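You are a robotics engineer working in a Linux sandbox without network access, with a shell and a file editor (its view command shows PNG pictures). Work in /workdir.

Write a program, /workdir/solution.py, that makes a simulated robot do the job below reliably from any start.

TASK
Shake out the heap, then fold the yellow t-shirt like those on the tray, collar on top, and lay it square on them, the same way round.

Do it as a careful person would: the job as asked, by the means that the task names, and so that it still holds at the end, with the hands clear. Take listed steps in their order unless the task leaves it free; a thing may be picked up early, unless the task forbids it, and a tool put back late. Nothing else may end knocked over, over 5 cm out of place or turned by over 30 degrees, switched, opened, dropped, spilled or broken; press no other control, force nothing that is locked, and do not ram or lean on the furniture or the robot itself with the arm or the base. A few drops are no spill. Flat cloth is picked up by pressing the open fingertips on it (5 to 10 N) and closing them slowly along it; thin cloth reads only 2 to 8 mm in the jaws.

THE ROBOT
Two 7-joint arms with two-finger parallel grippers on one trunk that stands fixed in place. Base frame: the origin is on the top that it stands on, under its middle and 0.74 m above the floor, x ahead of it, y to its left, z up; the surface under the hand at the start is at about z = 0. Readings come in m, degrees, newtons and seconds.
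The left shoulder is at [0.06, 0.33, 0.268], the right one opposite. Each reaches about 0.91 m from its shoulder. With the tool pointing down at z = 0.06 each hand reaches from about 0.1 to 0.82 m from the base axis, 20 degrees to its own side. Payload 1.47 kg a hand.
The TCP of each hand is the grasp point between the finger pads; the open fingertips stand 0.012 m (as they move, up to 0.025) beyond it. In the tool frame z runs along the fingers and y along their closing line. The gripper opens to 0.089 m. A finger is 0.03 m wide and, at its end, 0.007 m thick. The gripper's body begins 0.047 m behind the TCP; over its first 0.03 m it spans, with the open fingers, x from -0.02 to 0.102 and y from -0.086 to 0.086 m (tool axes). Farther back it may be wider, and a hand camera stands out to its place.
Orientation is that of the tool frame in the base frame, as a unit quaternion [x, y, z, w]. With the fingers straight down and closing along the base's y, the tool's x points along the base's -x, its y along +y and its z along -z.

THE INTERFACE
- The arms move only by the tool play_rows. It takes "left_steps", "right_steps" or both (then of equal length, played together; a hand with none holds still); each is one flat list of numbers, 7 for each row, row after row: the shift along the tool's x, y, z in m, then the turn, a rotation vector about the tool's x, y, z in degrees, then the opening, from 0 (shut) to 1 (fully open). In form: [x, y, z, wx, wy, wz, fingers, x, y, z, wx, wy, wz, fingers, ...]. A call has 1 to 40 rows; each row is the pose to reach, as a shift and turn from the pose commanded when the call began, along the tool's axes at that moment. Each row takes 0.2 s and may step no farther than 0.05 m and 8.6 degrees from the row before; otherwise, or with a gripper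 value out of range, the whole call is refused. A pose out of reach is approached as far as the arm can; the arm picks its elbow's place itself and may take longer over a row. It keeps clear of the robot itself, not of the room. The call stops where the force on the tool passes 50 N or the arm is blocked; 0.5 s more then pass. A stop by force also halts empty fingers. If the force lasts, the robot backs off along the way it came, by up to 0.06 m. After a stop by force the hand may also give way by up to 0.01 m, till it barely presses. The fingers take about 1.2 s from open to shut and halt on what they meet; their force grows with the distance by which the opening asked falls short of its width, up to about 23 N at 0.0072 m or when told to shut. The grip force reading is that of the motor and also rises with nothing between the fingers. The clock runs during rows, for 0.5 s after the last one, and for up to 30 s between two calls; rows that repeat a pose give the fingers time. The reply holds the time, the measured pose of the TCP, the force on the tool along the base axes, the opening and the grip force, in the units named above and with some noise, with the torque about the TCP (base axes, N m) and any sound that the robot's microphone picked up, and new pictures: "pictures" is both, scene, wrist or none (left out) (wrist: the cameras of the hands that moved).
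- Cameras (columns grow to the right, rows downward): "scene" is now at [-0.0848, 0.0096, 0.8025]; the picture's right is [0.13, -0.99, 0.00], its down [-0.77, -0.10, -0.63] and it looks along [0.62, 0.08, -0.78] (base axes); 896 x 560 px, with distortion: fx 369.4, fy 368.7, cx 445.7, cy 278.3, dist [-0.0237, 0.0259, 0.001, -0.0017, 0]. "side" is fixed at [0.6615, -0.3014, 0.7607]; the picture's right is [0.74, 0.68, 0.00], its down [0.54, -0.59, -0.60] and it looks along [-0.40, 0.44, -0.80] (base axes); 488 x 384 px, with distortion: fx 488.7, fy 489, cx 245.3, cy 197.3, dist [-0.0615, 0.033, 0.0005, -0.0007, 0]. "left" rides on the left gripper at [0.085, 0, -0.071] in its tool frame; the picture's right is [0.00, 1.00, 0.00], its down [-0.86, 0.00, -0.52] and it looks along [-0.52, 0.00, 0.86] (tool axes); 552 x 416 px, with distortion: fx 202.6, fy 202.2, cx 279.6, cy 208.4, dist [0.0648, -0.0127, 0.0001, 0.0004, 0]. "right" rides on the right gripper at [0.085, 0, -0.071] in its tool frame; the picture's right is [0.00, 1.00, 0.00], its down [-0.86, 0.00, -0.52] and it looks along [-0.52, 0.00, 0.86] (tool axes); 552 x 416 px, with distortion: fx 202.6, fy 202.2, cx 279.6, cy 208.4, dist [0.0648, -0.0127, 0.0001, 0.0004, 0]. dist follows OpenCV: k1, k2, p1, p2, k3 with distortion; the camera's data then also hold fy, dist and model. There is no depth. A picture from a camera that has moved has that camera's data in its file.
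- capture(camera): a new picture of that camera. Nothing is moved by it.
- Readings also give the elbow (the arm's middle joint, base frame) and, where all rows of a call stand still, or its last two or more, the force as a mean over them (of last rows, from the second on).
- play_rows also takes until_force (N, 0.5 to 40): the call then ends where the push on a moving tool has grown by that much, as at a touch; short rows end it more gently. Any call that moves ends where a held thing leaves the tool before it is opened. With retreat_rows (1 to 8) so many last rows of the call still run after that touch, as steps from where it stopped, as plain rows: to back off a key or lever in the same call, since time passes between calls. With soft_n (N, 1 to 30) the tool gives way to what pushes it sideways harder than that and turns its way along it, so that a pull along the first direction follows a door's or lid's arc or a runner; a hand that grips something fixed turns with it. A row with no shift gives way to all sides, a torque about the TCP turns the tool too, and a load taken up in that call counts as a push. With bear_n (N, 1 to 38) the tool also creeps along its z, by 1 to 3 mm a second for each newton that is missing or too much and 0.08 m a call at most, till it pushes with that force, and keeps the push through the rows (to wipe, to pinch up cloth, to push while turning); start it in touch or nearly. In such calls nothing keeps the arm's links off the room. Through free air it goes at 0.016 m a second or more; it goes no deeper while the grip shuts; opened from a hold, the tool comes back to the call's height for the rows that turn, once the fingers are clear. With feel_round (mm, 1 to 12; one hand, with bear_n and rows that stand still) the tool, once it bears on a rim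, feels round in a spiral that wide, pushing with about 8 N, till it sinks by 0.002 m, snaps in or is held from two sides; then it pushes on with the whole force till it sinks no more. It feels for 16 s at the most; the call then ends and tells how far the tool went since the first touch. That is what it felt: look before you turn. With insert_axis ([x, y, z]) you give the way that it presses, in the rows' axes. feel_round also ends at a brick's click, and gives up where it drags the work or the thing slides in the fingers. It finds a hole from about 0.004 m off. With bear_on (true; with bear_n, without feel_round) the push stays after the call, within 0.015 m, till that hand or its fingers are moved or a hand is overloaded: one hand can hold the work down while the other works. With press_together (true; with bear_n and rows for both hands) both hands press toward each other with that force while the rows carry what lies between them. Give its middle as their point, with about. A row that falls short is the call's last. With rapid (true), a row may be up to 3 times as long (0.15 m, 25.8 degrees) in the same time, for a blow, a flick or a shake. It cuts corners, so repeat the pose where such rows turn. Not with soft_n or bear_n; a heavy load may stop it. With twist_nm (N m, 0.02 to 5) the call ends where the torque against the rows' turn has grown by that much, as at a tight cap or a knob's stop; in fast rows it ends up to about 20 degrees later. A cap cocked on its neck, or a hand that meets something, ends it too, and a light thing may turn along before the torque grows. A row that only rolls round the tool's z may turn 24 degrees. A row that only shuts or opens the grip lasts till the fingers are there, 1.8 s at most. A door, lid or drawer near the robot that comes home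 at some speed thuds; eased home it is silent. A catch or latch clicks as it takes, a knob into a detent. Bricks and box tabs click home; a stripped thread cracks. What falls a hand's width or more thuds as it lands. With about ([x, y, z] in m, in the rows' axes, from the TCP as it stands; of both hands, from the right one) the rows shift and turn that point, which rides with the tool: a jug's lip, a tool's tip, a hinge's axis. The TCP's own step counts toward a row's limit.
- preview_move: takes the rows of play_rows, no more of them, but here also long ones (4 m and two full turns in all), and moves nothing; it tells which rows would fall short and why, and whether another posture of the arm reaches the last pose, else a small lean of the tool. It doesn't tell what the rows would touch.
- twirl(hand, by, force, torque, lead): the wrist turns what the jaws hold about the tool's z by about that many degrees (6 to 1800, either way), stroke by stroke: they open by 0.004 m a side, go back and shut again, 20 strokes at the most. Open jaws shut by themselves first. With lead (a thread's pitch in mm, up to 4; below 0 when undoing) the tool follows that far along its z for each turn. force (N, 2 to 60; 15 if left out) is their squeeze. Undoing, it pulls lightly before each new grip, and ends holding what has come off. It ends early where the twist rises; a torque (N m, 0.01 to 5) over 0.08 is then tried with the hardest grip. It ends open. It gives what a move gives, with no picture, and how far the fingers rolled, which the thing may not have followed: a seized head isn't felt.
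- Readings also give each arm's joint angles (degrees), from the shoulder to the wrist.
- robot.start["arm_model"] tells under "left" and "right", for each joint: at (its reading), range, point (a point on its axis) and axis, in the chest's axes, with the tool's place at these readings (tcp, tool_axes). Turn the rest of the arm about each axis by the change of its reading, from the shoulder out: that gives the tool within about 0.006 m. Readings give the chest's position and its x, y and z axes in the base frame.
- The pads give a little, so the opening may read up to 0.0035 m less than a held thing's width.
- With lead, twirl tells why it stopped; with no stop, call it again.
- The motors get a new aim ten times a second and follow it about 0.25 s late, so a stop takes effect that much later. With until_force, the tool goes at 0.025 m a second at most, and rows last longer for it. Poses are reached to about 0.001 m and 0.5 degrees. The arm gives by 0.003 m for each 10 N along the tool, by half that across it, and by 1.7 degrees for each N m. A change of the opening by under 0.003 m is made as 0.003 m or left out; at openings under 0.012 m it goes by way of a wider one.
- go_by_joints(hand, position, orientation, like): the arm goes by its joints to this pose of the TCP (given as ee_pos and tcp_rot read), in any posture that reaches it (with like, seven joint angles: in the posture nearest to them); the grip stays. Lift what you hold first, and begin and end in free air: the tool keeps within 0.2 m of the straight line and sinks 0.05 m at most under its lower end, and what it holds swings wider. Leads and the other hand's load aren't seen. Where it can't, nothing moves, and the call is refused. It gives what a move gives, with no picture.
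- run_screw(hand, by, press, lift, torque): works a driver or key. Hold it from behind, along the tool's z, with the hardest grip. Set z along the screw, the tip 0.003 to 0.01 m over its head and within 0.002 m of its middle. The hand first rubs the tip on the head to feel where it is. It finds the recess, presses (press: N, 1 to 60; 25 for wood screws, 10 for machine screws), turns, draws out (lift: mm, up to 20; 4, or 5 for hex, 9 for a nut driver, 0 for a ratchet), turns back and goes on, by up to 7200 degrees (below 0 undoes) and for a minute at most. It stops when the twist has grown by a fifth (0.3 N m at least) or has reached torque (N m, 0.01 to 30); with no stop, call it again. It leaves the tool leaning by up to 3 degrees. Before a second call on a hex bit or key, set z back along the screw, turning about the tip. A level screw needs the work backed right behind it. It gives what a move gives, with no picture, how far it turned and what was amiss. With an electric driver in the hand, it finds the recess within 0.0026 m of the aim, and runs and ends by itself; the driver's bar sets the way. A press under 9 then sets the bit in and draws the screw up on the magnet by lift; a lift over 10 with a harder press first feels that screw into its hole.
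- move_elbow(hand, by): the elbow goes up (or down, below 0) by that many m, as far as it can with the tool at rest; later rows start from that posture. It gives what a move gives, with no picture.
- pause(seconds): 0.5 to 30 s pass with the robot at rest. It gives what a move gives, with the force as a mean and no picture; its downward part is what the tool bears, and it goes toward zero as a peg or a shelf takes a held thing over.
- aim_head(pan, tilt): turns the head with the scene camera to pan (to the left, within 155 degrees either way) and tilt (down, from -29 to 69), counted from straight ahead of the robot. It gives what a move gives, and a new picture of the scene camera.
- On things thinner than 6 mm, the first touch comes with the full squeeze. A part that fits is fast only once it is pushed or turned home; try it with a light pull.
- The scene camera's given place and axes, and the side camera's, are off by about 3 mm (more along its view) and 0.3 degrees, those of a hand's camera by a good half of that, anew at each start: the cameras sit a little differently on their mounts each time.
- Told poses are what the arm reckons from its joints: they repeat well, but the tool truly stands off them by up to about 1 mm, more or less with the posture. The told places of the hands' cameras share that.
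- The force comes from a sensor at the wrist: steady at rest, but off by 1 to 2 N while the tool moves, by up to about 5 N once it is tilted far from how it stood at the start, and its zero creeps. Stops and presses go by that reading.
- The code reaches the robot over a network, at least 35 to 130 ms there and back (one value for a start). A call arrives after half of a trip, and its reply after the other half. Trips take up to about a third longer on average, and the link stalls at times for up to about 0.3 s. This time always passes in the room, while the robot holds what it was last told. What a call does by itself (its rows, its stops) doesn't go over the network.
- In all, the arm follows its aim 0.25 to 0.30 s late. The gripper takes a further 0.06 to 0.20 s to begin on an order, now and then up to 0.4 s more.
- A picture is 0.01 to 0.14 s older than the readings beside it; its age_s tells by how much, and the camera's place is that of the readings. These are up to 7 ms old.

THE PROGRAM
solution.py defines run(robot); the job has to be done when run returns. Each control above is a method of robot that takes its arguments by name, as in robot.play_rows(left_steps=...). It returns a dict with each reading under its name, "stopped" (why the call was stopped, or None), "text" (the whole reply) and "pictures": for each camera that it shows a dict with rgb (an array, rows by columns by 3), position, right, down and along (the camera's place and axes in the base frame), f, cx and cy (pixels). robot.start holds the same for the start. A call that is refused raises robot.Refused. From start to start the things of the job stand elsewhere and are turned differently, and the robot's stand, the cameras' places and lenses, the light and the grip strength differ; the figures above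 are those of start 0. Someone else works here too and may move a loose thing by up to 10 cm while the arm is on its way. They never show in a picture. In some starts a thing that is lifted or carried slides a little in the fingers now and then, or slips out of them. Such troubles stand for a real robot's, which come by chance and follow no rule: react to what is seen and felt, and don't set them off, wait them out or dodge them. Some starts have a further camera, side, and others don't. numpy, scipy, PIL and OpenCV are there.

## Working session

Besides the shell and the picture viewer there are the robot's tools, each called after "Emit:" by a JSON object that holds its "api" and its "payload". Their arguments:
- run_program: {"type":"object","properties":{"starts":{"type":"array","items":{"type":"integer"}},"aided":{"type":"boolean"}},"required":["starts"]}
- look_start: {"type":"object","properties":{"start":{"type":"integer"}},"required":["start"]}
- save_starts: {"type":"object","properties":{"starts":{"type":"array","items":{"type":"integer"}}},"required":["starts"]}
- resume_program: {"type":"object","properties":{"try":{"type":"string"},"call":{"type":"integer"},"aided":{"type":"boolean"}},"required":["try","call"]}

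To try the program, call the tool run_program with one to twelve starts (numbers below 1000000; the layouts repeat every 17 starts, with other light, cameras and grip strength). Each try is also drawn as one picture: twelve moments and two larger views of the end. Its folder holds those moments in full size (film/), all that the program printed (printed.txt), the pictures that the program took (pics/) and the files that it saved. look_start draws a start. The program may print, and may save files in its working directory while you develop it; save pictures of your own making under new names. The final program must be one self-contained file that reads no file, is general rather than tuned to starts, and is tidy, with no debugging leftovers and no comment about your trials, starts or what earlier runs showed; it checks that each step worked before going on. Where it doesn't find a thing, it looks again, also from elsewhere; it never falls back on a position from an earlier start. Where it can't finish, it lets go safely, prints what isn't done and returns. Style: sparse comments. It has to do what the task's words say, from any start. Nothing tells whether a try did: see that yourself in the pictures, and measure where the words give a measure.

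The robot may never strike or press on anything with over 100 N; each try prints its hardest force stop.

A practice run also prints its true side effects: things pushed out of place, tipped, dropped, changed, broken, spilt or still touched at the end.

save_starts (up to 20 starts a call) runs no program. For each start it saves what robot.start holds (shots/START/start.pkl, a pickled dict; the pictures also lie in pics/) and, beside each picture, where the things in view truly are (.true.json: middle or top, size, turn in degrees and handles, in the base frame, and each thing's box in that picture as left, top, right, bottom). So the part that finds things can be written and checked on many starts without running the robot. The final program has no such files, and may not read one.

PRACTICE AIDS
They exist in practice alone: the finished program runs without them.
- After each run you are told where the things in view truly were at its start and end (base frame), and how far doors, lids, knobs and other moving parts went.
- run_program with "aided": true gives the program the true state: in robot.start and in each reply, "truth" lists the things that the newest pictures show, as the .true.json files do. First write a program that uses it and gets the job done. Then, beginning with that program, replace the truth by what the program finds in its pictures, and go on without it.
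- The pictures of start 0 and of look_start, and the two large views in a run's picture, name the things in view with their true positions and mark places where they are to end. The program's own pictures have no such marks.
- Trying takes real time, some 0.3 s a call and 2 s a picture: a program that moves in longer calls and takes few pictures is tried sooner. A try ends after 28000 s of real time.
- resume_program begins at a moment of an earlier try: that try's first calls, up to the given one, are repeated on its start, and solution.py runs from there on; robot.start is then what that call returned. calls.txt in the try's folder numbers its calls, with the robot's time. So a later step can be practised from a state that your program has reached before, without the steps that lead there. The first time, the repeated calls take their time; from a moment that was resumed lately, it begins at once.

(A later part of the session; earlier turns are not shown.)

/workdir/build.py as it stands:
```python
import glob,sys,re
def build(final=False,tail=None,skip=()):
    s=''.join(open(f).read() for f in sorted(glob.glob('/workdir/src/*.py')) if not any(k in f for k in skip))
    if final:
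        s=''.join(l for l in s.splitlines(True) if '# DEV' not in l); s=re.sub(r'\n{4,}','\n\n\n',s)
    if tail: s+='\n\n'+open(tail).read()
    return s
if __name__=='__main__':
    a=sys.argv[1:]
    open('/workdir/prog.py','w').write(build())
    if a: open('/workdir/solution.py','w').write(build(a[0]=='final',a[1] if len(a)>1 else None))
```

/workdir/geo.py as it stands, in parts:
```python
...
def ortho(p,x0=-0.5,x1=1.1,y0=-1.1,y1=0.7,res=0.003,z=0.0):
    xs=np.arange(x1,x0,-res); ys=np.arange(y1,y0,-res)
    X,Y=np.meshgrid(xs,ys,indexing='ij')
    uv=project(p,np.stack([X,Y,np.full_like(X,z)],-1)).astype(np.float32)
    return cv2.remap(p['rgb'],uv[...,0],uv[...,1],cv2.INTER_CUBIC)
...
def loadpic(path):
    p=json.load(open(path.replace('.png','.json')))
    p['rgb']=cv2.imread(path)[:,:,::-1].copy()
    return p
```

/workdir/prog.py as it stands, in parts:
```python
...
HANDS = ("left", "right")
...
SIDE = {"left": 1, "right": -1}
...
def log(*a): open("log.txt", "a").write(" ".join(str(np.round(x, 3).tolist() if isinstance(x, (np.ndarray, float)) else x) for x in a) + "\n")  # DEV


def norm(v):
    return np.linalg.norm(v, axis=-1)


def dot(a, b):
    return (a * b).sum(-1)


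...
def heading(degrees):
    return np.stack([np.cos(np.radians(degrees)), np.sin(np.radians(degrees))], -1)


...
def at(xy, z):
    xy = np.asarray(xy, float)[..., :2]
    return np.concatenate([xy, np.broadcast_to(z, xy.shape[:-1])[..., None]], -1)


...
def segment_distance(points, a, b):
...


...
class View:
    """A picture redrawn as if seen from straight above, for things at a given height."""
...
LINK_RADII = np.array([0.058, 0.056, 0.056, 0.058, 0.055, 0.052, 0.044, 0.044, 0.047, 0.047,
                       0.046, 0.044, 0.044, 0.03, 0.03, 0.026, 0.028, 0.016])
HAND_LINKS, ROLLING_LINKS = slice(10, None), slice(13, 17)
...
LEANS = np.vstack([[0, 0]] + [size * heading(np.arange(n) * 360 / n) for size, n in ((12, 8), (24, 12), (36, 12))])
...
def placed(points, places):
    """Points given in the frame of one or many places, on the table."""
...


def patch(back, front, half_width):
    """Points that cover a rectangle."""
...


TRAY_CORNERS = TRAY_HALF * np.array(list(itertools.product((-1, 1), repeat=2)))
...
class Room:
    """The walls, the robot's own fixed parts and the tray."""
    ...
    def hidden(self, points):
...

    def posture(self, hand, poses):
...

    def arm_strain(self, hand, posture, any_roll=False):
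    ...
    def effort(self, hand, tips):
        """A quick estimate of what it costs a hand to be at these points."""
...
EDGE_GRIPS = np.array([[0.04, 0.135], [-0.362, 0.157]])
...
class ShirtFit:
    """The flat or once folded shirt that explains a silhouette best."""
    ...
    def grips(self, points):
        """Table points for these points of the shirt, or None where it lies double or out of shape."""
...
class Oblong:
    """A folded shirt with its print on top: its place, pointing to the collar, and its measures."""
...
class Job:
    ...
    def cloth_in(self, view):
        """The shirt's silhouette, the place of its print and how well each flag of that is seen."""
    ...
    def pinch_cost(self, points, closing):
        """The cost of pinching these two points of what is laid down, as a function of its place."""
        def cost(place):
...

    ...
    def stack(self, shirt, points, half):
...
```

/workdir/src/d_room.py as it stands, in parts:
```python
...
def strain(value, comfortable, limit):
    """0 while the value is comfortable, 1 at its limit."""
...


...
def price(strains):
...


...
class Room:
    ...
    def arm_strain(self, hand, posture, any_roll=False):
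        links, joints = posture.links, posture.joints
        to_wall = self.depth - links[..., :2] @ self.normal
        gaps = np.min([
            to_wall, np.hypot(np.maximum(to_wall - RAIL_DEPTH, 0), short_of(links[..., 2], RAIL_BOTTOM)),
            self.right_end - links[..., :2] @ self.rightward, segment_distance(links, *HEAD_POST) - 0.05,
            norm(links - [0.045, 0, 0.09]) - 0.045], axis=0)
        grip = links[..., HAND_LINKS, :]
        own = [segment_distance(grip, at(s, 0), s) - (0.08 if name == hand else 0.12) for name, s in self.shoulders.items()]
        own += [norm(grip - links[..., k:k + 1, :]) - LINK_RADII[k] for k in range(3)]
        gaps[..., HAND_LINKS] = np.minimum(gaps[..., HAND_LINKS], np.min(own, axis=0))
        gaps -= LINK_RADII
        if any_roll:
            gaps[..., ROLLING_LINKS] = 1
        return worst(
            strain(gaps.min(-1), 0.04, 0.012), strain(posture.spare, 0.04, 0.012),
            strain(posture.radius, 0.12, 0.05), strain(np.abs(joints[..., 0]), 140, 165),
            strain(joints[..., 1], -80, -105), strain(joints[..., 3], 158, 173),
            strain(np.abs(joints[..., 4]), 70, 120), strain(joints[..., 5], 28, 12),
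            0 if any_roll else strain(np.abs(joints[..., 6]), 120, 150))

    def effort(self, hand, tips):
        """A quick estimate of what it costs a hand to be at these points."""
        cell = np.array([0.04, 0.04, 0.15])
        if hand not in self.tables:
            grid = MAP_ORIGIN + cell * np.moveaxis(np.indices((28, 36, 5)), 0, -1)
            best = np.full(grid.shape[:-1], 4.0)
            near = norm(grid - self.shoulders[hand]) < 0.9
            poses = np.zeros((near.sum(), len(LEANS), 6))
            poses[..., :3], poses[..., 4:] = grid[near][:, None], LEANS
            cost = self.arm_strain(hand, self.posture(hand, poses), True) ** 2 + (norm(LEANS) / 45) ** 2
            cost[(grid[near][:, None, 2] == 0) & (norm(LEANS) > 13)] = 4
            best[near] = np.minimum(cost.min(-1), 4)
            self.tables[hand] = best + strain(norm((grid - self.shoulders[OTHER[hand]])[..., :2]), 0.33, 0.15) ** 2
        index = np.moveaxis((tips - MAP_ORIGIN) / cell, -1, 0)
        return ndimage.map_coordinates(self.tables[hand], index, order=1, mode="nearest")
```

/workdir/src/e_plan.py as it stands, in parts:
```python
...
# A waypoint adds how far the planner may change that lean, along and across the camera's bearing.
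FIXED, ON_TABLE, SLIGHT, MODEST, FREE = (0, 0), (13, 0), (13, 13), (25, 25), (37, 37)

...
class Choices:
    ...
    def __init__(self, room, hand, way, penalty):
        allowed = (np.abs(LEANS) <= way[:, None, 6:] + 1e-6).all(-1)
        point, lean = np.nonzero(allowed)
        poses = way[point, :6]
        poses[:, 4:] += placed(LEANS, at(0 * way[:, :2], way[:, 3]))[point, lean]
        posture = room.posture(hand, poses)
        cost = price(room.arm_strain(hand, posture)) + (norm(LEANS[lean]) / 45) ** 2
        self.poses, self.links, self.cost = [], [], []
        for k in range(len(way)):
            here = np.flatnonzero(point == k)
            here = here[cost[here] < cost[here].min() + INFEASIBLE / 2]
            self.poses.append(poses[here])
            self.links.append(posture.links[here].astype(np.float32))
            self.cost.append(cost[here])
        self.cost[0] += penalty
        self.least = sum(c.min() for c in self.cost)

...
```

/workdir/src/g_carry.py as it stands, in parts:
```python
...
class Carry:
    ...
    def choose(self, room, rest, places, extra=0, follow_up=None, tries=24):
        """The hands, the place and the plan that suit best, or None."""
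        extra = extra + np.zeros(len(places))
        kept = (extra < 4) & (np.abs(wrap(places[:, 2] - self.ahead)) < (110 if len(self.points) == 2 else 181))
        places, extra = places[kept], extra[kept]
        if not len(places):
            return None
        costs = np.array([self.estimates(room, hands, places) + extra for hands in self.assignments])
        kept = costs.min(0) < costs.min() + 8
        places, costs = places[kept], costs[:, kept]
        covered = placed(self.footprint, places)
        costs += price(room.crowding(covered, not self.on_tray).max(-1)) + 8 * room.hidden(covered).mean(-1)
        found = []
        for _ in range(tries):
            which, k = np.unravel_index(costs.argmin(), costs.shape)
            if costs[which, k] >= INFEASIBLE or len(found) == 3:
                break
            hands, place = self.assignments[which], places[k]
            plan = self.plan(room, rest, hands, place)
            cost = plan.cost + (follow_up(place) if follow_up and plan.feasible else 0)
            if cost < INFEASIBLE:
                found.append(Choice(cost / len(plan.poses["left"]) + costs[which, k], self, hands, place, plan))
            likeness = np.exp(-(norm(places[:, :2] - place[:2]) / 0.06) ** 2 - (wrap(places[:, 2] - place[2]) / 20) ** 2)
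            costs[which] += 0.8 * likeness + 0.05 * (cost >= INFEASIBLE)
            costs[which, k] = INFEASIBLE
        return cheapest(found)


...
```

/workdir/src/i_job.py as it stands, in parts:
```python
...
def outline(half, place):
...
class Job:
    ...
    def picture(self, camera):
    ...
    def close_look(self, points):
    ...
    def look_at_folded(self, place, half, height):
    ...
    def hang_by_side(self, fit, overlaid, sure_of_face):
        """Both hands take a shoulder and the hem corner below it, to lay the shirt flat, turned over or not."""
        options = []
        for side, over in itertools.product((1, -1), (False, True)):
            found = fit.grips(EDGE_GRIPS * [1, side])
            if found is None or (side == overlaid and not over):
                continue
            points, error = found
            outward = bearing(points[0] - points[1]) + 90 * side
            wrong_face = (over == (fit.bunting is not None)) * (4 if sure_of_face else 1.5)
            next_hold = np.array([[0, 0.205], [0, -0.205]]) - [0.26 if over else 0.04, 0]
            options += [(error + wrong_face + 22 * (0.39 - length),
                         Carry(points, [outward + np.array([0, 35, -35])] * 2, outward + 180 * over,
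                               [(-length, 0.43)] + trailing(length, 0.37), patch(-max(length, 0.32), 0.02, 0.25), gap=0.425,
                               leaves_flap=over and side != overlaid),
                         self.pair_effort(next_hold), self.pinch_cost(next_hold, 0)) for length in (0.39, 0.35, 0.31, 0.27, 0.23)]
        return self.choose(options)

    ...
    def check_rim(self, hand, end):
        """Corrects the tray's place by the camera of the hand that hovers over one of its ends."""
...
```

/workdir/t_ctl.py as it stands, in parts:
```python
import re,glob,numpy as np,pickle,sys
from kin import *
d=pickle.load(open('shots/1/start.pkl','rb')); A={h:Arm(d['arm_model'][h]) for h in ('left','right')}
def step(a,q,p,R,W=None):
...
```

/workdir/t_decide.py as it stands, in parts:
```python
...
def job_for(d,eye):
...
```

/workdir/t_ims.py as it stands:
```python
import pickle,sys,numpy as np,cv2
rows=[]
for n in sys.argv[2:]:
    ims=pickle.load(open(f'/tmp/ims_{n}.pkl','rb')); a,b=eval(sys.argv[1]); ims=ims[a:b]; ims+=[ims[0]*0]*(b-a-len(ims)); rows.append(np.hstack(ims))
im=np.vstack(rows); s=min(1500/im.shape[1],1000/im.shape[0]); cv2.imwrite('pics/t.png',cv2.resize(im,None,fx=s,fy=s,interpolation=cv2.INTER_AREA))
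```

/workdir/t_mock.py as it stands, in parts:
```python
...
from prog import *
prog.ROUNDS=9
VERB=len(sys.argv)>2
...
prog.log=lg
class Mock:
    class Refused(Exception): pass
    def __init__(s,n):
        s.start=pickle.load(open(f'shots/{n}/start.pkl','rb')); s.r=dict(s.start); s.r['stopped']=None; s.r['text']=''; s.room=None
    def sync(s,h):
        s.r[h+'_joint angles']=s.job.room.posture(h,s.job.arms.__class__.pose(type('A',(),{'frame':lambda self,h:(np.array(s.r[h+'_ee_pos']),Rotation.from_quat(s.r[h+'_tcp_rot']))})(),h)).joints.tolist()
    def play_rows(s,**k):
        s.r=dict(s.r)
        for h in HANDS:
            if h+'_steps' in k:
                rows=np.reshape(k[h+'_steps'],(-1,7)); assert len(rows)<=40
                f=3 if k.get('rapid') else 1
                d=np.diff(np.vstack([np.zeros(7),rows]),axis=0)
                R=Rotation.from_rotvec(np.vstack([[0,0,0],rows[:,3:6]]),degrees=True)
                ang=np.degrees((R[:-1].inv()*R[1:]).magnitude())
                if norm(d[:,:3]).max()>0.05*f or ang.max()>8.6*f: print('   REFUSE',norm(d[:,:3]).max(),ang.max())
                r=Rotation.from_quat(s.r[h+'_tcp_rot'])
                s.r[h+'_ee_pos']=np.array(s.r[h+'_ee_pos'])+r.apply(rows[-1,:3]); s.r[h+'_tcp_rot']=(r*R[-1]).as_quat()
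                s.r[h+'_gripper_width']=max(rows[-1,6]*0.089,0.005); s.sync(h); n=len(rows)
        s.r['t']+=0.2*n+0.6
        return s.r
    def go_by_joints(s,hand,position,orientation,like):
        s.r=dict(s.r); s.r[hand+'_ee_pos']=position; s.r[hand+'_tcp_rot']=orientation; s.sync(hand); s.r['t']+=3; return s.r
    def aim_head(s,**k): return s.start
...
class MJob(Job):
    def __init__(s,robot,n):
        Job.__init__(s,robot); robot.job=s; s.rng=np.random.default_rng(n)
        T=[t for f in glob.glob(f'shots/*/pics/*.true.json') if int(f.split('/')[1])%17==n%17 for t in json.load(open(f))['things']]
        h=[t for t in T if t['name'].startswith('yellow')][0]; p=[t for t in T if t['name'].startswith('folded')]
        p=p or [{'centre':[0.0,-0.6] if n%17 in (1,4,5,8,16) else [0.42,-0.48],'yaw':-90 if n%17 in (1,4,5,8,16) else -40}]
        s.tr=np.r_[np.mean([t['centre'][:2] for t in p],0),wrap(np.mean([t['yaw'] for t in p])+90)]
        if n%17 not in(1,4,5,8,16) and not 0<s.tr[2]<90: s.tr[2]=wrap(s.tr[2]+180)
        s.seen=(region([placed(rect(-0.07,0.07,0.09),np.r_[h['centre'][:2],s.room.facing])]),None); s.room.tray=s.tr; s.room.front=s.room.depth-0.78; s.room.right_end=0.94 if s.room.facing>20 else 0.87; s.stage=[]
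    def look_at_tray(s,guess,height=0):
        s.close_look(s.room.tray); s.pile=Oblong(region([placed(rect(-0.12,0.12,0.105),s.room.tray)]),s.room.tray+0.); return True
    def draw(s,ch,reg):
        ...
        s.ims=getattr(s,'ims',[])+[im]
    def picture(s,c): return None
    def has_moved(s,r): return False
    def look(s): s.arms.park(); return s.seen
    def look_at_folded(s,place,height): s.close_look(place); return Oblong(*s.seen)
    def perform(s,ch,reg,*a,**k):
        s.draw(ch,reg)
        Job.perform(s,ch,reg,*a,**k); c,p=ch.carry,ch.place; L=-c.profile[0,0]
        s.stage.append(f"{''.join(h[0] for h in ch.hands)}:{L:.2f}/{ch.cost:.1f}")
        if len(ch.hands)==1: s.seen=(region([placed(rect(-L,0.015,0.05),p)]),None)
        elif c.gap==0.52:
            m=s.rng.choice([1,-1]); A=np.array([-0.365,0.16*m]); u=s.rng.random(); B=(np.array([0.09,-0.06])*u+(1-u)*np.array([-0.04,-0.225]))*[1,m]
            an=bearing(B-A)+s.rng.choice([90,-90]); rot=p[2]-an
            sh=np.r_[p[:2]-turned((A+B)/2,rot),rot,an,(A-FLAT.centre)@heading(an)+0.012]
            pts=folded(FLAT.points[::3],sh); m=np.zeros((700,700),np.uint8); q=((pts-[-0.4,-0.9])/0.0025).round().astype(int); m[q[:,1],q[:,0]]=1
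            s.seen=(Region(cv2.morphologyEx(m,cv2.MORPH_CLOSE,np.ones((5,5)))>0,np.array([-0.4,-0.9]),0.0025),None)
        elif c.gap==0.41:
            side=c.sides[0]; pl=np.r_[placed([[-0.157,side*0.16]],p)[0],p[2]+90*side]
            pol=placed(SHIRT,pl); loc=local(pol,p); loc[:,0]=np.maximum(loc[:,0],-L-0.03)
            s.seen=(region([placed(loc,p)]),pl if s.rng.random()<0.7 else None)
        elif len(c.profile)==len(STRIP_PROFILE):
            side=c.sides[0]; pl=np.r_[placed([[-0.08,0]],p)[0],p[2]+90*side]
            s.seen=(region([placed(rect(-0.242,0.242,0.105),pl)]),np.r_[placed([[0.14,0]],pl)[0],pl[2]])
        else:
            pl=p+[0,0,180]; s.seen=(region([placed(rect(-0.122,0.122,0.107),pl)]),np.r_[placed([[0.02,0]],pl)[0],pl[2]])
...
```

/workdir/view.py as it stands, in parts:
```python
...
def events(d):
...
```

View /workdir/pics/t.png

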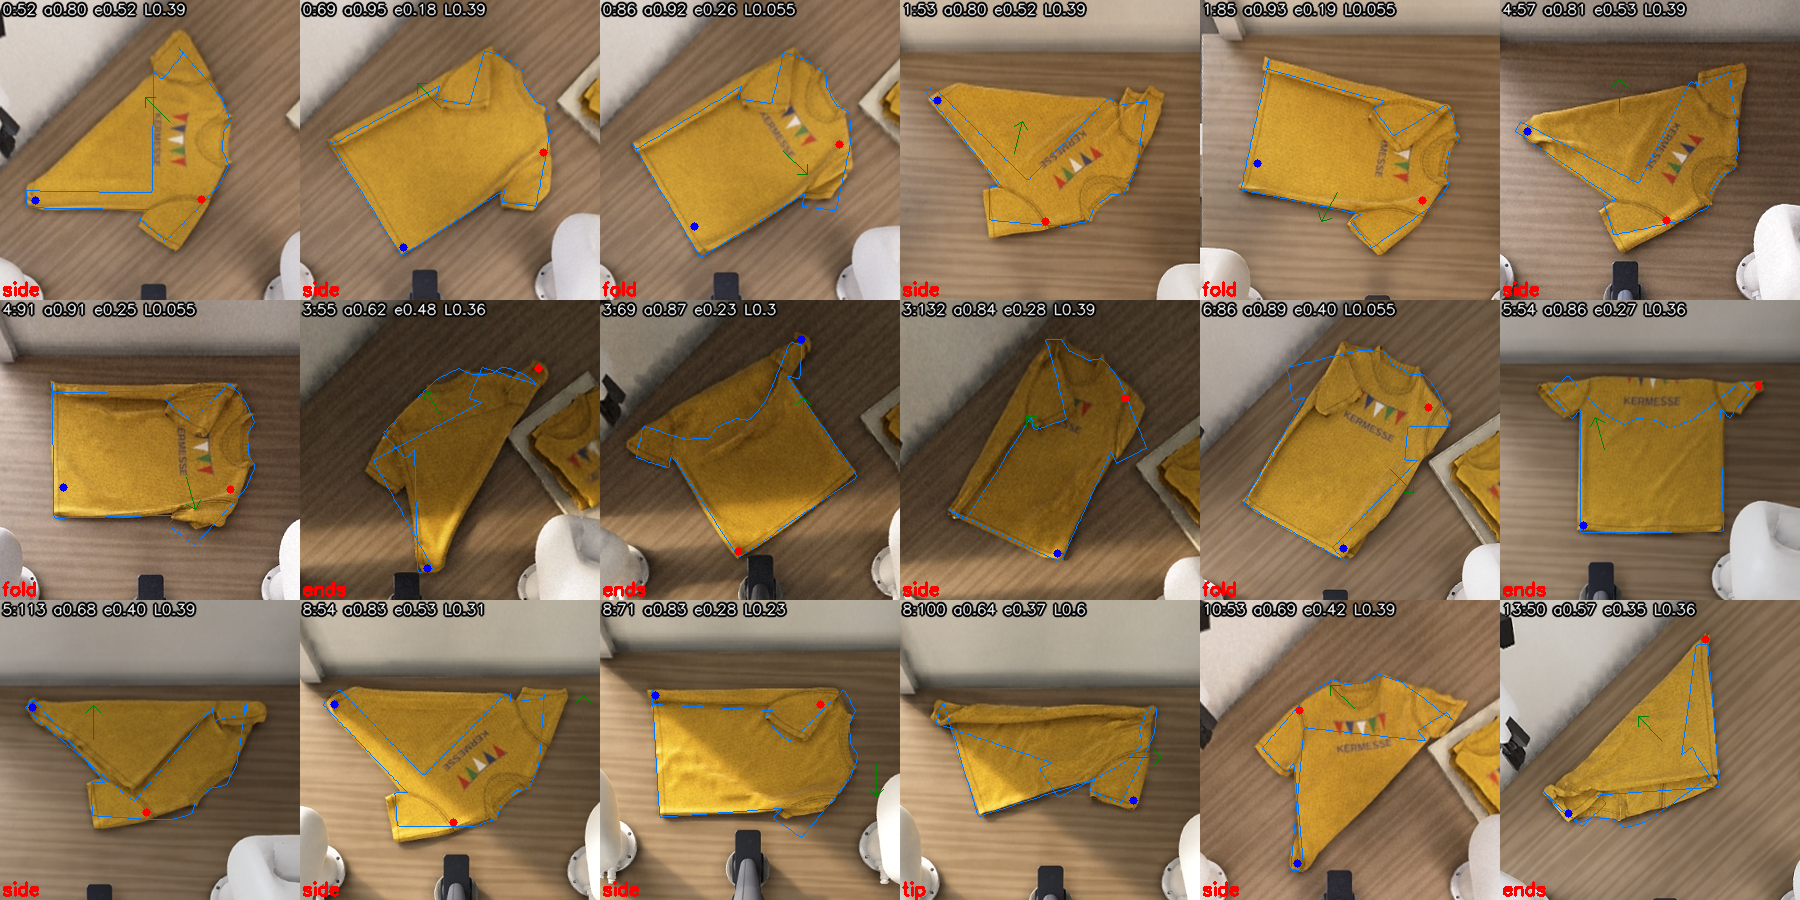

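```bash
cd /workdir && cat > t4.py <<'EOF'
from t_decide import *
from geo import ortho
T=[]
for n,call in (('8','71'),('0','69')):
    d=f'runs/021_start{n}'; e=[e for e in events(d) if e['n']==call][0]; p=loadpic(e['f']); j=job_for(d,p['position']); r=j.room
    res=0.002; o=ortho(p,-0.2,0.8,-0.8,0.6,res,0)[:,:,::-1].copy(); X,Y=np.meshgrid(0.8-np.arange(o.shape[0])*res,0.6-np.arange(o.shape[1])*res,indexing='ij'); P=np.stack([X,Y],-1)
    for m,col in ((r.hidden(P)>0.5,(0,0,255)),(r.effort('left',at(P,0))<1,(255,0,0)),(r.effort('right',at(P,0))<1,(0,160,0))):
        cv2.drawContours(o,cv2.findContours(m.astype(np.uint8),cv2.RETR_LIST,cv2.CHAIN_APPROX_NONE)[0],-1,col,1)
    T.append(o)
    if n=='8':
        p={x:np.array(v) if isinstance(v,list) else v for x,v in p.items()}
        region,b,fl=j.cloth_in(View(p,(0.35,-0.15),0.65,0.004,0.0025)); fit=ShirtFit(region,None)
        for s in (1,-1):
            g=fit.grips(EDGE_GRIPS*[1,s]); print(s,g)
            if g: print(j.pinch_cost(g[0],0)(np.zeros(3)))
        for x in (0.14,0.16,0.18,0.2,0.22): print(x,[round(j.pinch_cost([[x,y+0.205],[x,y-0.205]],0)(np.zeros(3)),1) for y in (-0.1,-0.05,0,0.05)])
cv2.imwrite('pics/t.png',np.hstack(T))
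EOF
python3 t4.py
```

```text
1 (array([[ 0.40024349, -0.17636866],
       [ 0.42135003,  0.2202209 ]]), np.float64(0.3694160039183144))
0.4916364562732904
-1 (array([[ 0.19059867, -0.2065967 ],
       [ 0.14656835,  0.18936481]]), np.float64(0.2665376563616425))
405.06668293792177
0.14 [np.float64(413.7), np.float64(608.2), np.float64(407.1), np.float64(608.2)]
0.16 [np.float64(408.3), np.float64(207.1), np.float64(406.1), np.float64(207.1)]
0.18 [np.float64(207.0), np.float64(205.9), np.float64(405.1), np.float64(205.9)]
0.2 [np.float64(205.9), np.float64(204.7), np.float64(404.2), np.float64(204.7)]
0.22 [np.float64(204.7), np.float64(203.6), np.float64(216.8), np.float64(203.6)]
```

View /workdir/pics/t.png

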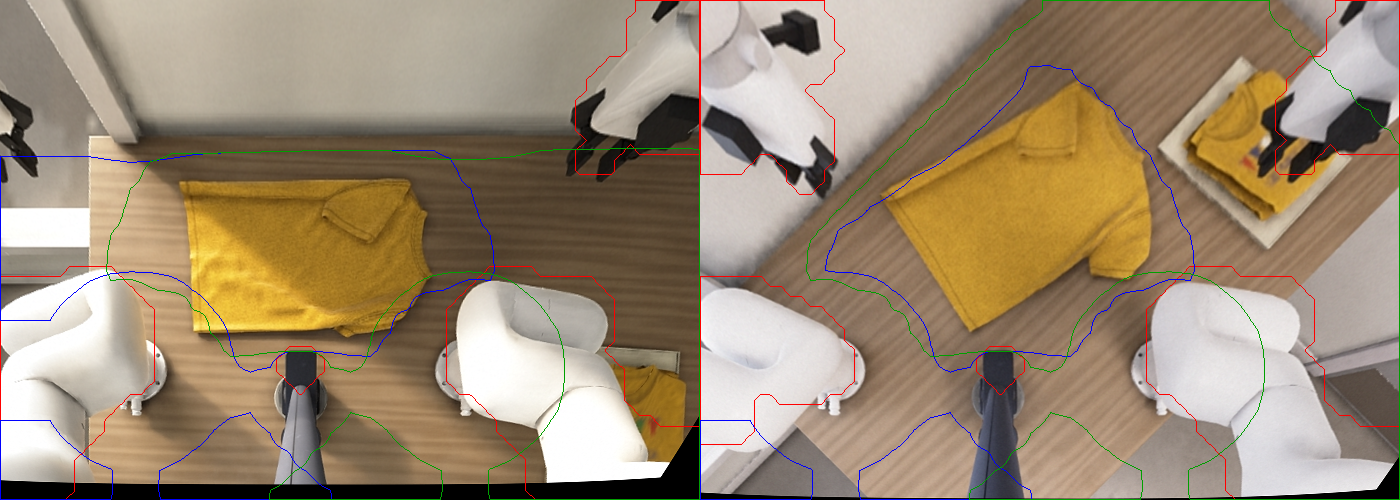

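```bash
cd /workdir && python3 - <<'EOF'
def sub(f,a,b,n=1):
    s=open(f).read(); assert s.count(a)>=1,(f,a); open(f,'w').write(s.replace(a,b) if n==0 else s.replace(a,b,n))
f='src/i_job.py'
sub(f,'''            next_hold = np.array([[0, 0.205], [0, -0.205]]) - [0.26 if over else 0.04, 0]
            options += [(error + wrong_face + 22 * (0.39 - length),''','''            flap = over and side != overlaid
            next_hold = np.array([[0, 0.205], [0, -0.205]]) - [0.24 if flap else 0.045, 0]
            options += [(error + wrong_face + (22 if flap else 14) * (0.39 - length),''')
sub(f,'''patch(-max(length, 0.32), 0.02, 0.25), gap=0.425,
                               leaves_flap=over and side != overlaid),''','''patch(-length, 0.02, 0.24), gap=0.425,
                               leaves_flap=flap),''')
sub('src/g_carry.py','+ 8 * room.hidden','+ 25 * room.hidden')
f='t_mock.py'
sub(f,"prog.ROUNDS=9","prog.ROUNDS=9")
sub(f,"s.close_look(s.room.tray); s.pile","s.close_look(at(placed(TRAY_CORNERS,s.room.tray),0.02)); s.pile")
sub(f,"def look_at_folded(s,place,height): s.close_look(place); return Oblong(*s.seen)","def look_at_folded(s,place,half,height): s.close_look(at(outline(half+0.02,place),height)); return Oblong(*s.seen)")
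sub(f,"elif c.gap==0.52:","elif c.gap==0.54:")
sub(f,"np.array([-0.4,-0.9]),0.0025),None)\n        elif c.gap==0.41:","np.array([-0.4,-0.9]),0.0025),sh[:3] if s.rng.random()<0.5 else None)\n        elif c.gap==0.425 and len(c.profile)==4:")
sub(f,"s.seen=(region([placed(loc,p)]),pl if s.rng.random()<0.7 else None)","loc[:,0]=np.minimum(loc[:,0],0.0); over=dot(heading(c.ahead),c.start[:2]-reg.centre)<0; s.seen=(region([placed(loc,p)]),pl if (s.seen[1] is None)==over else None)")
sub(f,"pl=np.r_[placed([[-0.157,side*0.16]],p)[0]","pl=np.r_[placed([[-0.148,side*0.16]],p)[0]")
sub(f,"{L:.2f}/{ch.cost:.1f}\")","{L:.2f}{'f' if c.leaves_flap else ''}/{ch.cost:.1f}\")")
sub(f,"    def picture(s,c): return None","    def check_rim(s,h,e): pass\n    def picture(s,c): return None")
sub(f,"s.room.tray=s.tr;","s.room.tray=s.tr; s.room.tray=TR.get(n%17,s.tr);")
sub(f,"class Mock:","import re\nTR={int(f.split('start')[1].split('/')[0])%17:np.array(eval(re.search(r'^tray (\\[.*?\\])',open(f).read(),re.M).group(1))) for f in glob.glob('runs/021*/log.txt')}\nclass Mock:")
EOF
python3 build.py; (timeout 560 python3 t_mock.py "[8,16,5,4,1]" > /tmp/m1.txt 2>&1 &) ; timeout 560 python3 t_mock.py "[2,14,0,10,3]" 2>&1 | tail -30; sleep 20; cat /tmp/m1.txt
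```

```text
2 tray [ 0.36 -0.42 31.71] r:0.50/0.2 r:0.60/0.5 rl:0.36/0.8 rl:0.39f/1.0 rl:0.06/0.2 rl:0.14/2.6 rl:0.14/1.4 sim 278 cpu 10
14 tray [ 0.43 -0.53 60.  ] r:0.50/0.2 r:0.60/0.5 rl:0.36/1.0 lr:0.39f/1.0 lr:0.06/0.3 lr:0.14/2.5 rl:0.14/2.4 sim 245 cpu 10
0 tray [ 0.49 -0.51 47.  ] r:0.50/0.2 r:0.60/0.5 rl:0.36/1.3 lr:0.39f/2.5 lr:0.39f/0.7 lr:0.06/0.3 lr:0.14/1.9 lr:0.14/0.9 sim 287 cpu 13
10 tray [ 0.34 -0.4  34.5 ] r:0.50/0.2 r:0.60/0.2 rl:0.36/0.8 lr:0.39f/1.0 lr:0.06/0.3 lr:0.14/2.5 rl:0.14/2.5 sim 261 cpu 9
3 tray [ 0.38 -0.43 37.5 ] r:0.50/0.2 r:0.60/0.4 rl:0.36/0.7 rl:0.39f/0.8 rl:0.06/0.2 rl:0.14/2.1 rl:0.14/1.3 sim 262 cpu 10
```

```bash
cd /workdir && sleep 30; cat /tmp/m1.txt; ps aux | grep t_mock | head -3
```

```text
   NOT DONE the shirt could not be shaken out flat
8 tray [ 0.  -0.6  0. ] l:0.50/0.3 r:0.60/0.4 rl:0.30/3.4 rl:0.30/4.8 lr:0.23f/8.3 rl:0.30/5.4 rl:0.23f/8.9 lr:0.30/6.2 rl:0.23f/8.9 sim 309 cpu 84
agent     5807  0.0  0.0   7696  3212 ?        S    03:59   0:00 timeout 560 python3 t_mock.py [8,16,5,4,1]
agent     5838  0.0  0.0   4320  2648 ?        S    04:01   0:00 grep t_mock
```

```bash
cd /workdir && pkill -f t_mock; cat /tmp/m1.txt; cat > t4.py <<'EOF'
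from prog import *
sh={h:np.array([0.06,SIDE[h]*0.33,0.268]) for h in HANDS}; r=Room(sh,0,0.525)
import pickle; st=pickle.load(open('shots/8/start.pkl','rb')); print([j['range'] for j in st['arm_model']['left']['joints']] if 'joints' in st['arm_model']['left'] else st['arm_model']['left'])
for z in (0.008,0.078,0.43):
 for x in (0.15,0.18,0.22):
  for yaw,lean in ((-90,(0,12)),(-90,(0,24)),(-90,(-8,12)),(-45,(-17,17)),(-90,(0,0))):
    p=np.array([x,0.205,z,yaw,*lean]); P=r.posture('left',p); L=P.links; g=L[HAND_LINKS]
    own=[(segment_distance(g,at(sh['left'],0),sh['left'])-0.08-LINK_RADII[HAND_LINKS]).min()]+[(norm(g-L[k])-LINK_RADII[k]-LINK_RADII[HAND_LINKS]).min() for k in range(3)]
    print(z,x,yaw,lean,'strain',r.arm_strain('left',P).round(2),P.joints.round(),'rad',P.radius.round(3),'own',np.round(own,3))
EOF
python3 t4.py
```

```text
   NOT DONE the shirt could not be shaken out flat
8 tray [ 0.  -0.6  0. ] l:0.50/0.3 r:0.60/0.4 rl:0.30/3.4 rl:0.30/4.8 lr:0.23f/8.3 rl:0.30/5.4 rl:0.23f/8.9 lr:0.30/6.2 rl:0.23f/8.9 sim 309 cpu 84
{'at': [42.89, 2.79, 5.12, 105.74, -0.32, 71.47, -131.88], 'range': [[-175.0, 175.0], [-116.0, 118.0], [-175.0, 175.0], [-3.0, 181.0], [-175.0, 175.0], [-95.0, 178.0], [-175.0, 175.0]], 'point': [[0.06, 0.33, 0.0], [0.06, 0.33, 0.0], [0.0704, 0.3203, 0.2927], [0.1055, 0.2813, 0.2901], [0.3392, 0.0216, 0.2549], [0.3392, 0.0216, 0.2549], [0.3901, -0.0349, 0.1579]], 'axis': [[0.0, 0.0, -1.0], [0.6805, 0.7327, 0.0], [-0.0357, 0.0331, -0.9988], [0.7431, 0.6692, -0.0043], [-0.6335, 0.7055, 0.3176], [0.7443, 0.6679, 0.001], [-0.0009, -0.0005, 1.0]], 'slides': [False, False, False, False, False, False, False], 'tcp': [0.3902, -0.0348, 0.0081], 'tool_axes': [[-1.0, -0.0003, -0.0009], [-0.0003, 1.0, 0.0005], [0.0009, 0.0005, -1.0]]}
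0.008 0.15 -90 (0, 12) strain 1.59 [ 61. -32.  -0. 182.  -9.  41. -21.] rad 0.128 own [0.032 0.106 0.19  0.266]
0.008 0.15 -90 (0, 24) strain 0.89 [ 67. -16.  -0. 171. -13.  48. -13.] rad 0.183 own [0.058 0.129 0.217 0.283]
0.008 0.15 -90 (-8, 12) strain 1.33 [ 55. -26.  -0. 178.  -1.  43. -35.] rad 0.148 own [0.046 0.121 0.201 0.272]
0.008 0.15 -45 (-17, 17) strain 0.75 [ 51. -14.  -0. 169.   3.  49.   3.] rad 0.194 own [0.061 0.12  0.221 0.287]
0.008 0.15 -90 (0, 0) strain 2.29 [ 54. -55.  -0. 192.  -0.  42. -36.] rad 0.078 own [0.009 0.064 0.167 0.251]
0.008 0.18 -90 (0, 12) strain 1.39 [ 53. -27.  -0. 179. -12.  38. -27.] rad 0.143 own [0.053 0.119 0.196 0.268]
0.008 0.18 -90 (0, 24) strain 0.73 [ 60. -13.  -0. 169. -16.  47. -17.] rad 0.195 own [0.076 0.145 0.223 0.286]
0.008 0.18 -90 (-8, 12) strain 1.1 [ 48. -21.  -0. 174.  -3.  41. -39.] rad 0.166 own [0.068 0.139 0.209 0.276]
0.008 0.18 -45 (-17, 17) strain 0.49 [ 46. -10.   0. 165.   0.  49.   0.] rad 0.214 own [0.08  0.138 0.23  0.293]
0.008 0.18 -90 (0, 0) strain 2.02 [ 46. -42.  -0. 188.  -0.  34. -44.] rad 0.097 own [0.034 0.081 0.173 0.253]
0.008 0.22 -90 (0, 12) strain 1.08 [ 45. -20.  -0. 174. -15.  35. -32.] rad 0.168 own [0.084 0.142 0.207 0.273]
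0.008 0.22 -90 (0, 24) strain 0.47 [ 52.  -9.   0. 165. -21.  45. -21.] rad 0.216 own [0.099 0.17  0.233 0.291]
0.008 0.22 -90 (-8, 12) strain 0.74 [ 41. -15.  -0. 169.  -6.  40. -44.] rad 0.194 own [0.094 0.165 0.224 0.284]
0.008 0.22 -45 (-17, 17) strain 0.11 [ 40.  -5.   0. 160.  -3.  49.  -3.] rad 0.244 own [0.11  0.165 0.244 0.302]
0.008 0.22 -90 (0, 0) strain 1.62 [ 38. -29.  -0. 182.   0.  27. -52.] rad 0.127 own [0.069 0.109 0.185 0.257]
0.078 0.15 -90 (0, 12) strain 1.25 [ 62. -52.  -0. 177.  -6.  66. -24.] rad 0.128 own [0.032 0.084 0.186 0.27 ]
0.078 0.15 -90 (0, 24) strain 0.66 [ 68. -33.  -0. 168. -10.  68. -17.] rad 0.182 own [0.058 0.106 0.196 0.275]
0.078 0.15 -90 (-8, 12) strain 1.02 [ 55. -44.  -0. 173.  -0.  66. -35.] rad 0.148 own [0.046 0.096 0.196 0.278]
0.078 0.15 -45 (-17, 17) strain 0.51 [ 51. -30.  -0. 166.   2.  68.   4.] rad 0.194 own [0.061 0.095 0.192 0.273]
0.078 0.15 -90 (0, 0) strain 1.82 [ 54. -75.  -0. 185.  -0.  70. -36.] rad 0.078 own [0.009 0.066 0.172 0.258]
0.078 0.18 -90 (0, 12) strain 1.09 [ 55. -46.  -0. 174.  -8.  61. -30.] rad 0.143 own [0.053 0.104 0.202 0.281]
0.078 0.18 -90 (0, 24) strain 0.52 [ 61. -29.  -0. 166. -12.  65. -21.] rad 0.194 own [0.076 0.125 0.208 0.284]
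0.078 0.18 -90 (-8, 12) strain 0.81 [ 49. -38.  -0. 170.  -2.  62. -40.] rad 0.166 own [0.068 0.118 0.211 0.287]
0.078 0.18 -45 (-17, 17) strain 0.27 [ 46. -25.  -0. 162.   0.  67.   1.] rad 0.214 own [0.08  0.116 0.203 0.281]
0.078 0.18 -90 (0, 0) strain 1.63 [ 46. -64.  -0. 182.  -0.  62. -44.] rad 0.097 own [0.034 0.084 0.191 0.27 ]
0.078 0.22 -90 (0, 12) strain 0.83 [ 47. -37.  -0. 170. -10.  56. -37.] rad 0.167 own [0.084 0.133 0.22  0.286]
0.078 0.22 -90 (0, 24) strain 0.29 [ 54. -24.  -0. 162. -16.  62. -26.] rad 0.214 own [0.099 0.152 0.226 0.297]
0.078 0.22 -90 (-8, 12) strain 0.49 [ 42. -30.  -0. 165.  -4.  59. -45.] rad 0.194 own [0.094 0.143 0.232 0.294]
0.078 0.22 -45 (-17, 17) strain 0.0 [ 40. -18.  -0. 157.  -2.  65.  -3.] rad 0.243 own [0.11  0.146 0.22  0.291]
0.078 0.22 -90 (0, 0) strain 1.32 [ 38. -50.  -0. 178.   0.  53. -52.] rad 0.127 own [0.069 0.112 0.202 0.275]
0.43 0.15 -90 (0, 12) strain 0.0 [ 64. -44.  -0. 113.  -5. 121. -27.] rad 0.128 own [0.148 0.185 0.195 0.237]
0.43 0.15 -90 (0, 24) strain 0.0 [ 71. -35.  -0. 109.  -9. 128. -23.] rad 0.182 own [0.149 0.19  0.181 0.215]
0.43 0.15 -90 (-8, 12) strain 0.0 [ 55. -40.  -0. 111.  -0. 124. -35.] rad 0.148 own [0.149 0.18  0.188 0.231]
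0.43 0.15 -45 (-17, 17) strain 0.0 [ 50. -33.  -0. 108.   3. 129.   6.] rad 0.194 own [0.15  0.178 0.174 0.211]
0.43 0.15 -90 (0, 0) strain 0.6 [ 54. -53.  -0. 118.   0. 115. -36.] rad 0.078 own [0.145 0.176 0.208 0.249]
0.43 0.18 -90 (0, 12) strain 0.0 [ 57. -42.  -0. 112.  -7. 119. -35.] rad 0.143 own [0.16  0.198 0.209 0.243]
0.43 0.18 -90 (0, 24) strain 0.0 [ 65. -33.  -0. 109. -12. 126. -30.] rad 0.193 own [0.162 0.204 0.195 0.227]
0.43 0.18 -90 (-8, 12) strain 0.0 [ 49. -37.  -0. 110.  -2. 122. -41.] rad 0.166 own [0.162 0.194 0.201 0.236]
0.43 0.18 -45 (-17, 17) strain 0.0 [ 46. -29.  -0. 105.   0. 128.   1.] rad 0.214 own [0.163 0.193 0.186 0.219]
0.43 0.18 -90 (0, 0) strain 0.32 [ 46. -50.  -0. 117.  -0. 113. -44.] rad 0.097 own [0.158 0.188 0.219 0.254]
0.43 0.22 -90 (0, 12) strain 0.0 [ 50. -38.  -0. 111.  -8. 116. -43.] rad 0.167 own [0.181 0.219 0.228 0.253]
0.43 0.22 -90 (0, 24) strain 0.0 [ 58. -30.  -0. 107. -15. 123. -38.] rad 0.213 own [0.183 0.226 0.216 0.238]
0.43 0.22 -90 (-8, 12) strain 0.0 [ 43. -33.  -0. 107.  -4. 120. -48.] rad 0.194 own [0.183 0.216 0.219 0.245]
0.43 0.22 -45 (-17, 17) strain 0.0 [ 41. -24.  -0. 102.  -2. 127.  -5.] rad 0.243 own [0.185 0.217 0.204 0.232]
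0.43 0.22 -90 (0, 0) strain 0.0 [ 38. -45.  -0. 115.  -0. 110. -52.] rad 0.127 own [0.179 0.209 0.231 0.264]
```

```bash
cd /workdir && python3 - <<'EOF'
def sub(f,a,b,n=1):
    s=open(f).read(); assert s.count(a)>=1,(f,a); open(f,'w').write(s.replace(a,b) if n==0 else s.replace(a,b,n))
sub('src/e_plan.py','(0, 0), (13, 0), (13, 13)','(0, 0), (25, 0), (13, 13)')
sub('src/e_plan.py','''        cost = price(room.arm_strain(hand, posture)) + (norm(LEANS[lean]) / 45) ** 2
''','''        pinching = way[point, 6] > way[point, 7]
        cost = price(room.arm_strain(hand, posture)) + (norm(LEANS[lean]) / np.where(pinching, 14, 45)) ** np.where(pinching, 3, 2)
''')
sub('src/d_room.py','''            cost[(grid[near][:, None, 2] == 0) & (norm(LEANS) > 13)] = 4
''','''            cost += (grid[near][:, None, 2] == 0) * (0.4 * (norm(LEANS) > 13) + 4 * (norm(LEANS) > 25))
''')
sub('src/d_room.py','strain(joints[..., 3], 158, 173)','strain(joints[..., 3], 160, 175)')
EOF
python3 build.py; (timeout 500 python3 t_mock.py "[8,4,1]" > /tmp/m1.txt 2>&1 &) ; timeout 500 python3 t_mock.py "[16,5]" 2>&1 | tail -30; sleep 10; cat /tmp/m1.txt
```

```text
    setback Setback('the hands cannot reach the shirt as it lies')
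   NOT DONE the shirt is not folded neatly on the pile
16 tray [ 0.  -0.6  0. ] l:0.50/0.3 r:0.60/0.6 rl:0.30/4.1 lr:0.35f/6.3 lr:0.35f/6.1 lr:0.06/3.4 sim 206 cpu 32
5 tray [  0.1   -0.61 -22.  ] l:0.50/0.2 r:0.60/0.3 rl:0.36/1.7 lr:0.36/2.8 rl:0.39f/3.5 rl:0.39f/2.9 rl:0.06/1.5 lr:0.14/3.9 lr:0.14/1.6 sim 329 cpu 29
8 tray [ 0.  -0.6  0. ] l:0.50/0.3 r:0.60/0.7 rl:0.30/3.4 rl:0.30/4.9 lr:0.35f/5.4 lr:0.35f/6.3 lr:0.06/3.4 rl:0.14/6.3 lr:0.14/2.6 sim 348 cpu 38
4 tray [ 0.  -0.6  0. ] r:0.50/0.2 l:0.60/0.4 lr:0.36/0.9 lr:0.39f/0.9 lr:0.06/1.0 rl:0.14/3.1 rl:0.14/1.9 sim 248 cpu 10
1 tray [ 0.14 -0.54  2.  ] r:0.50/0.1 l:0.60/0.3 rl:0.36/0.3 lr:0.36/0.9 l:0.60/0.3 rl:0.36/1.5 lr:0.39f/1.3 lr:0.06/0.6 lr:0.14/1.4 lr:0.14/1.0 sim 328 cpu 11
```

```bash
cd /workdir && python3 t_ims.py -5,0 8 16 5 4 2 0 2>/dev/null || python3 - <<'EOF'
import pickle,numpy as np,cv2
rows=[]
for n in (8,16,5,4,2,0):
    ims=pickle.load(open(f'/tmp/ims_{n}.pkl','rb'))[-5:]; rows.append(np.hstack(ims))
im=np.vstack(rows); s=min(1500/im.shape[1],1400/im.shape[0]); cv2.imwrite('pics/t.png',cv2.resize(im,None,fx=s,fy=s,interpolation=cv2.INTER_AREA))
EOF
```

```text
(no output)
```

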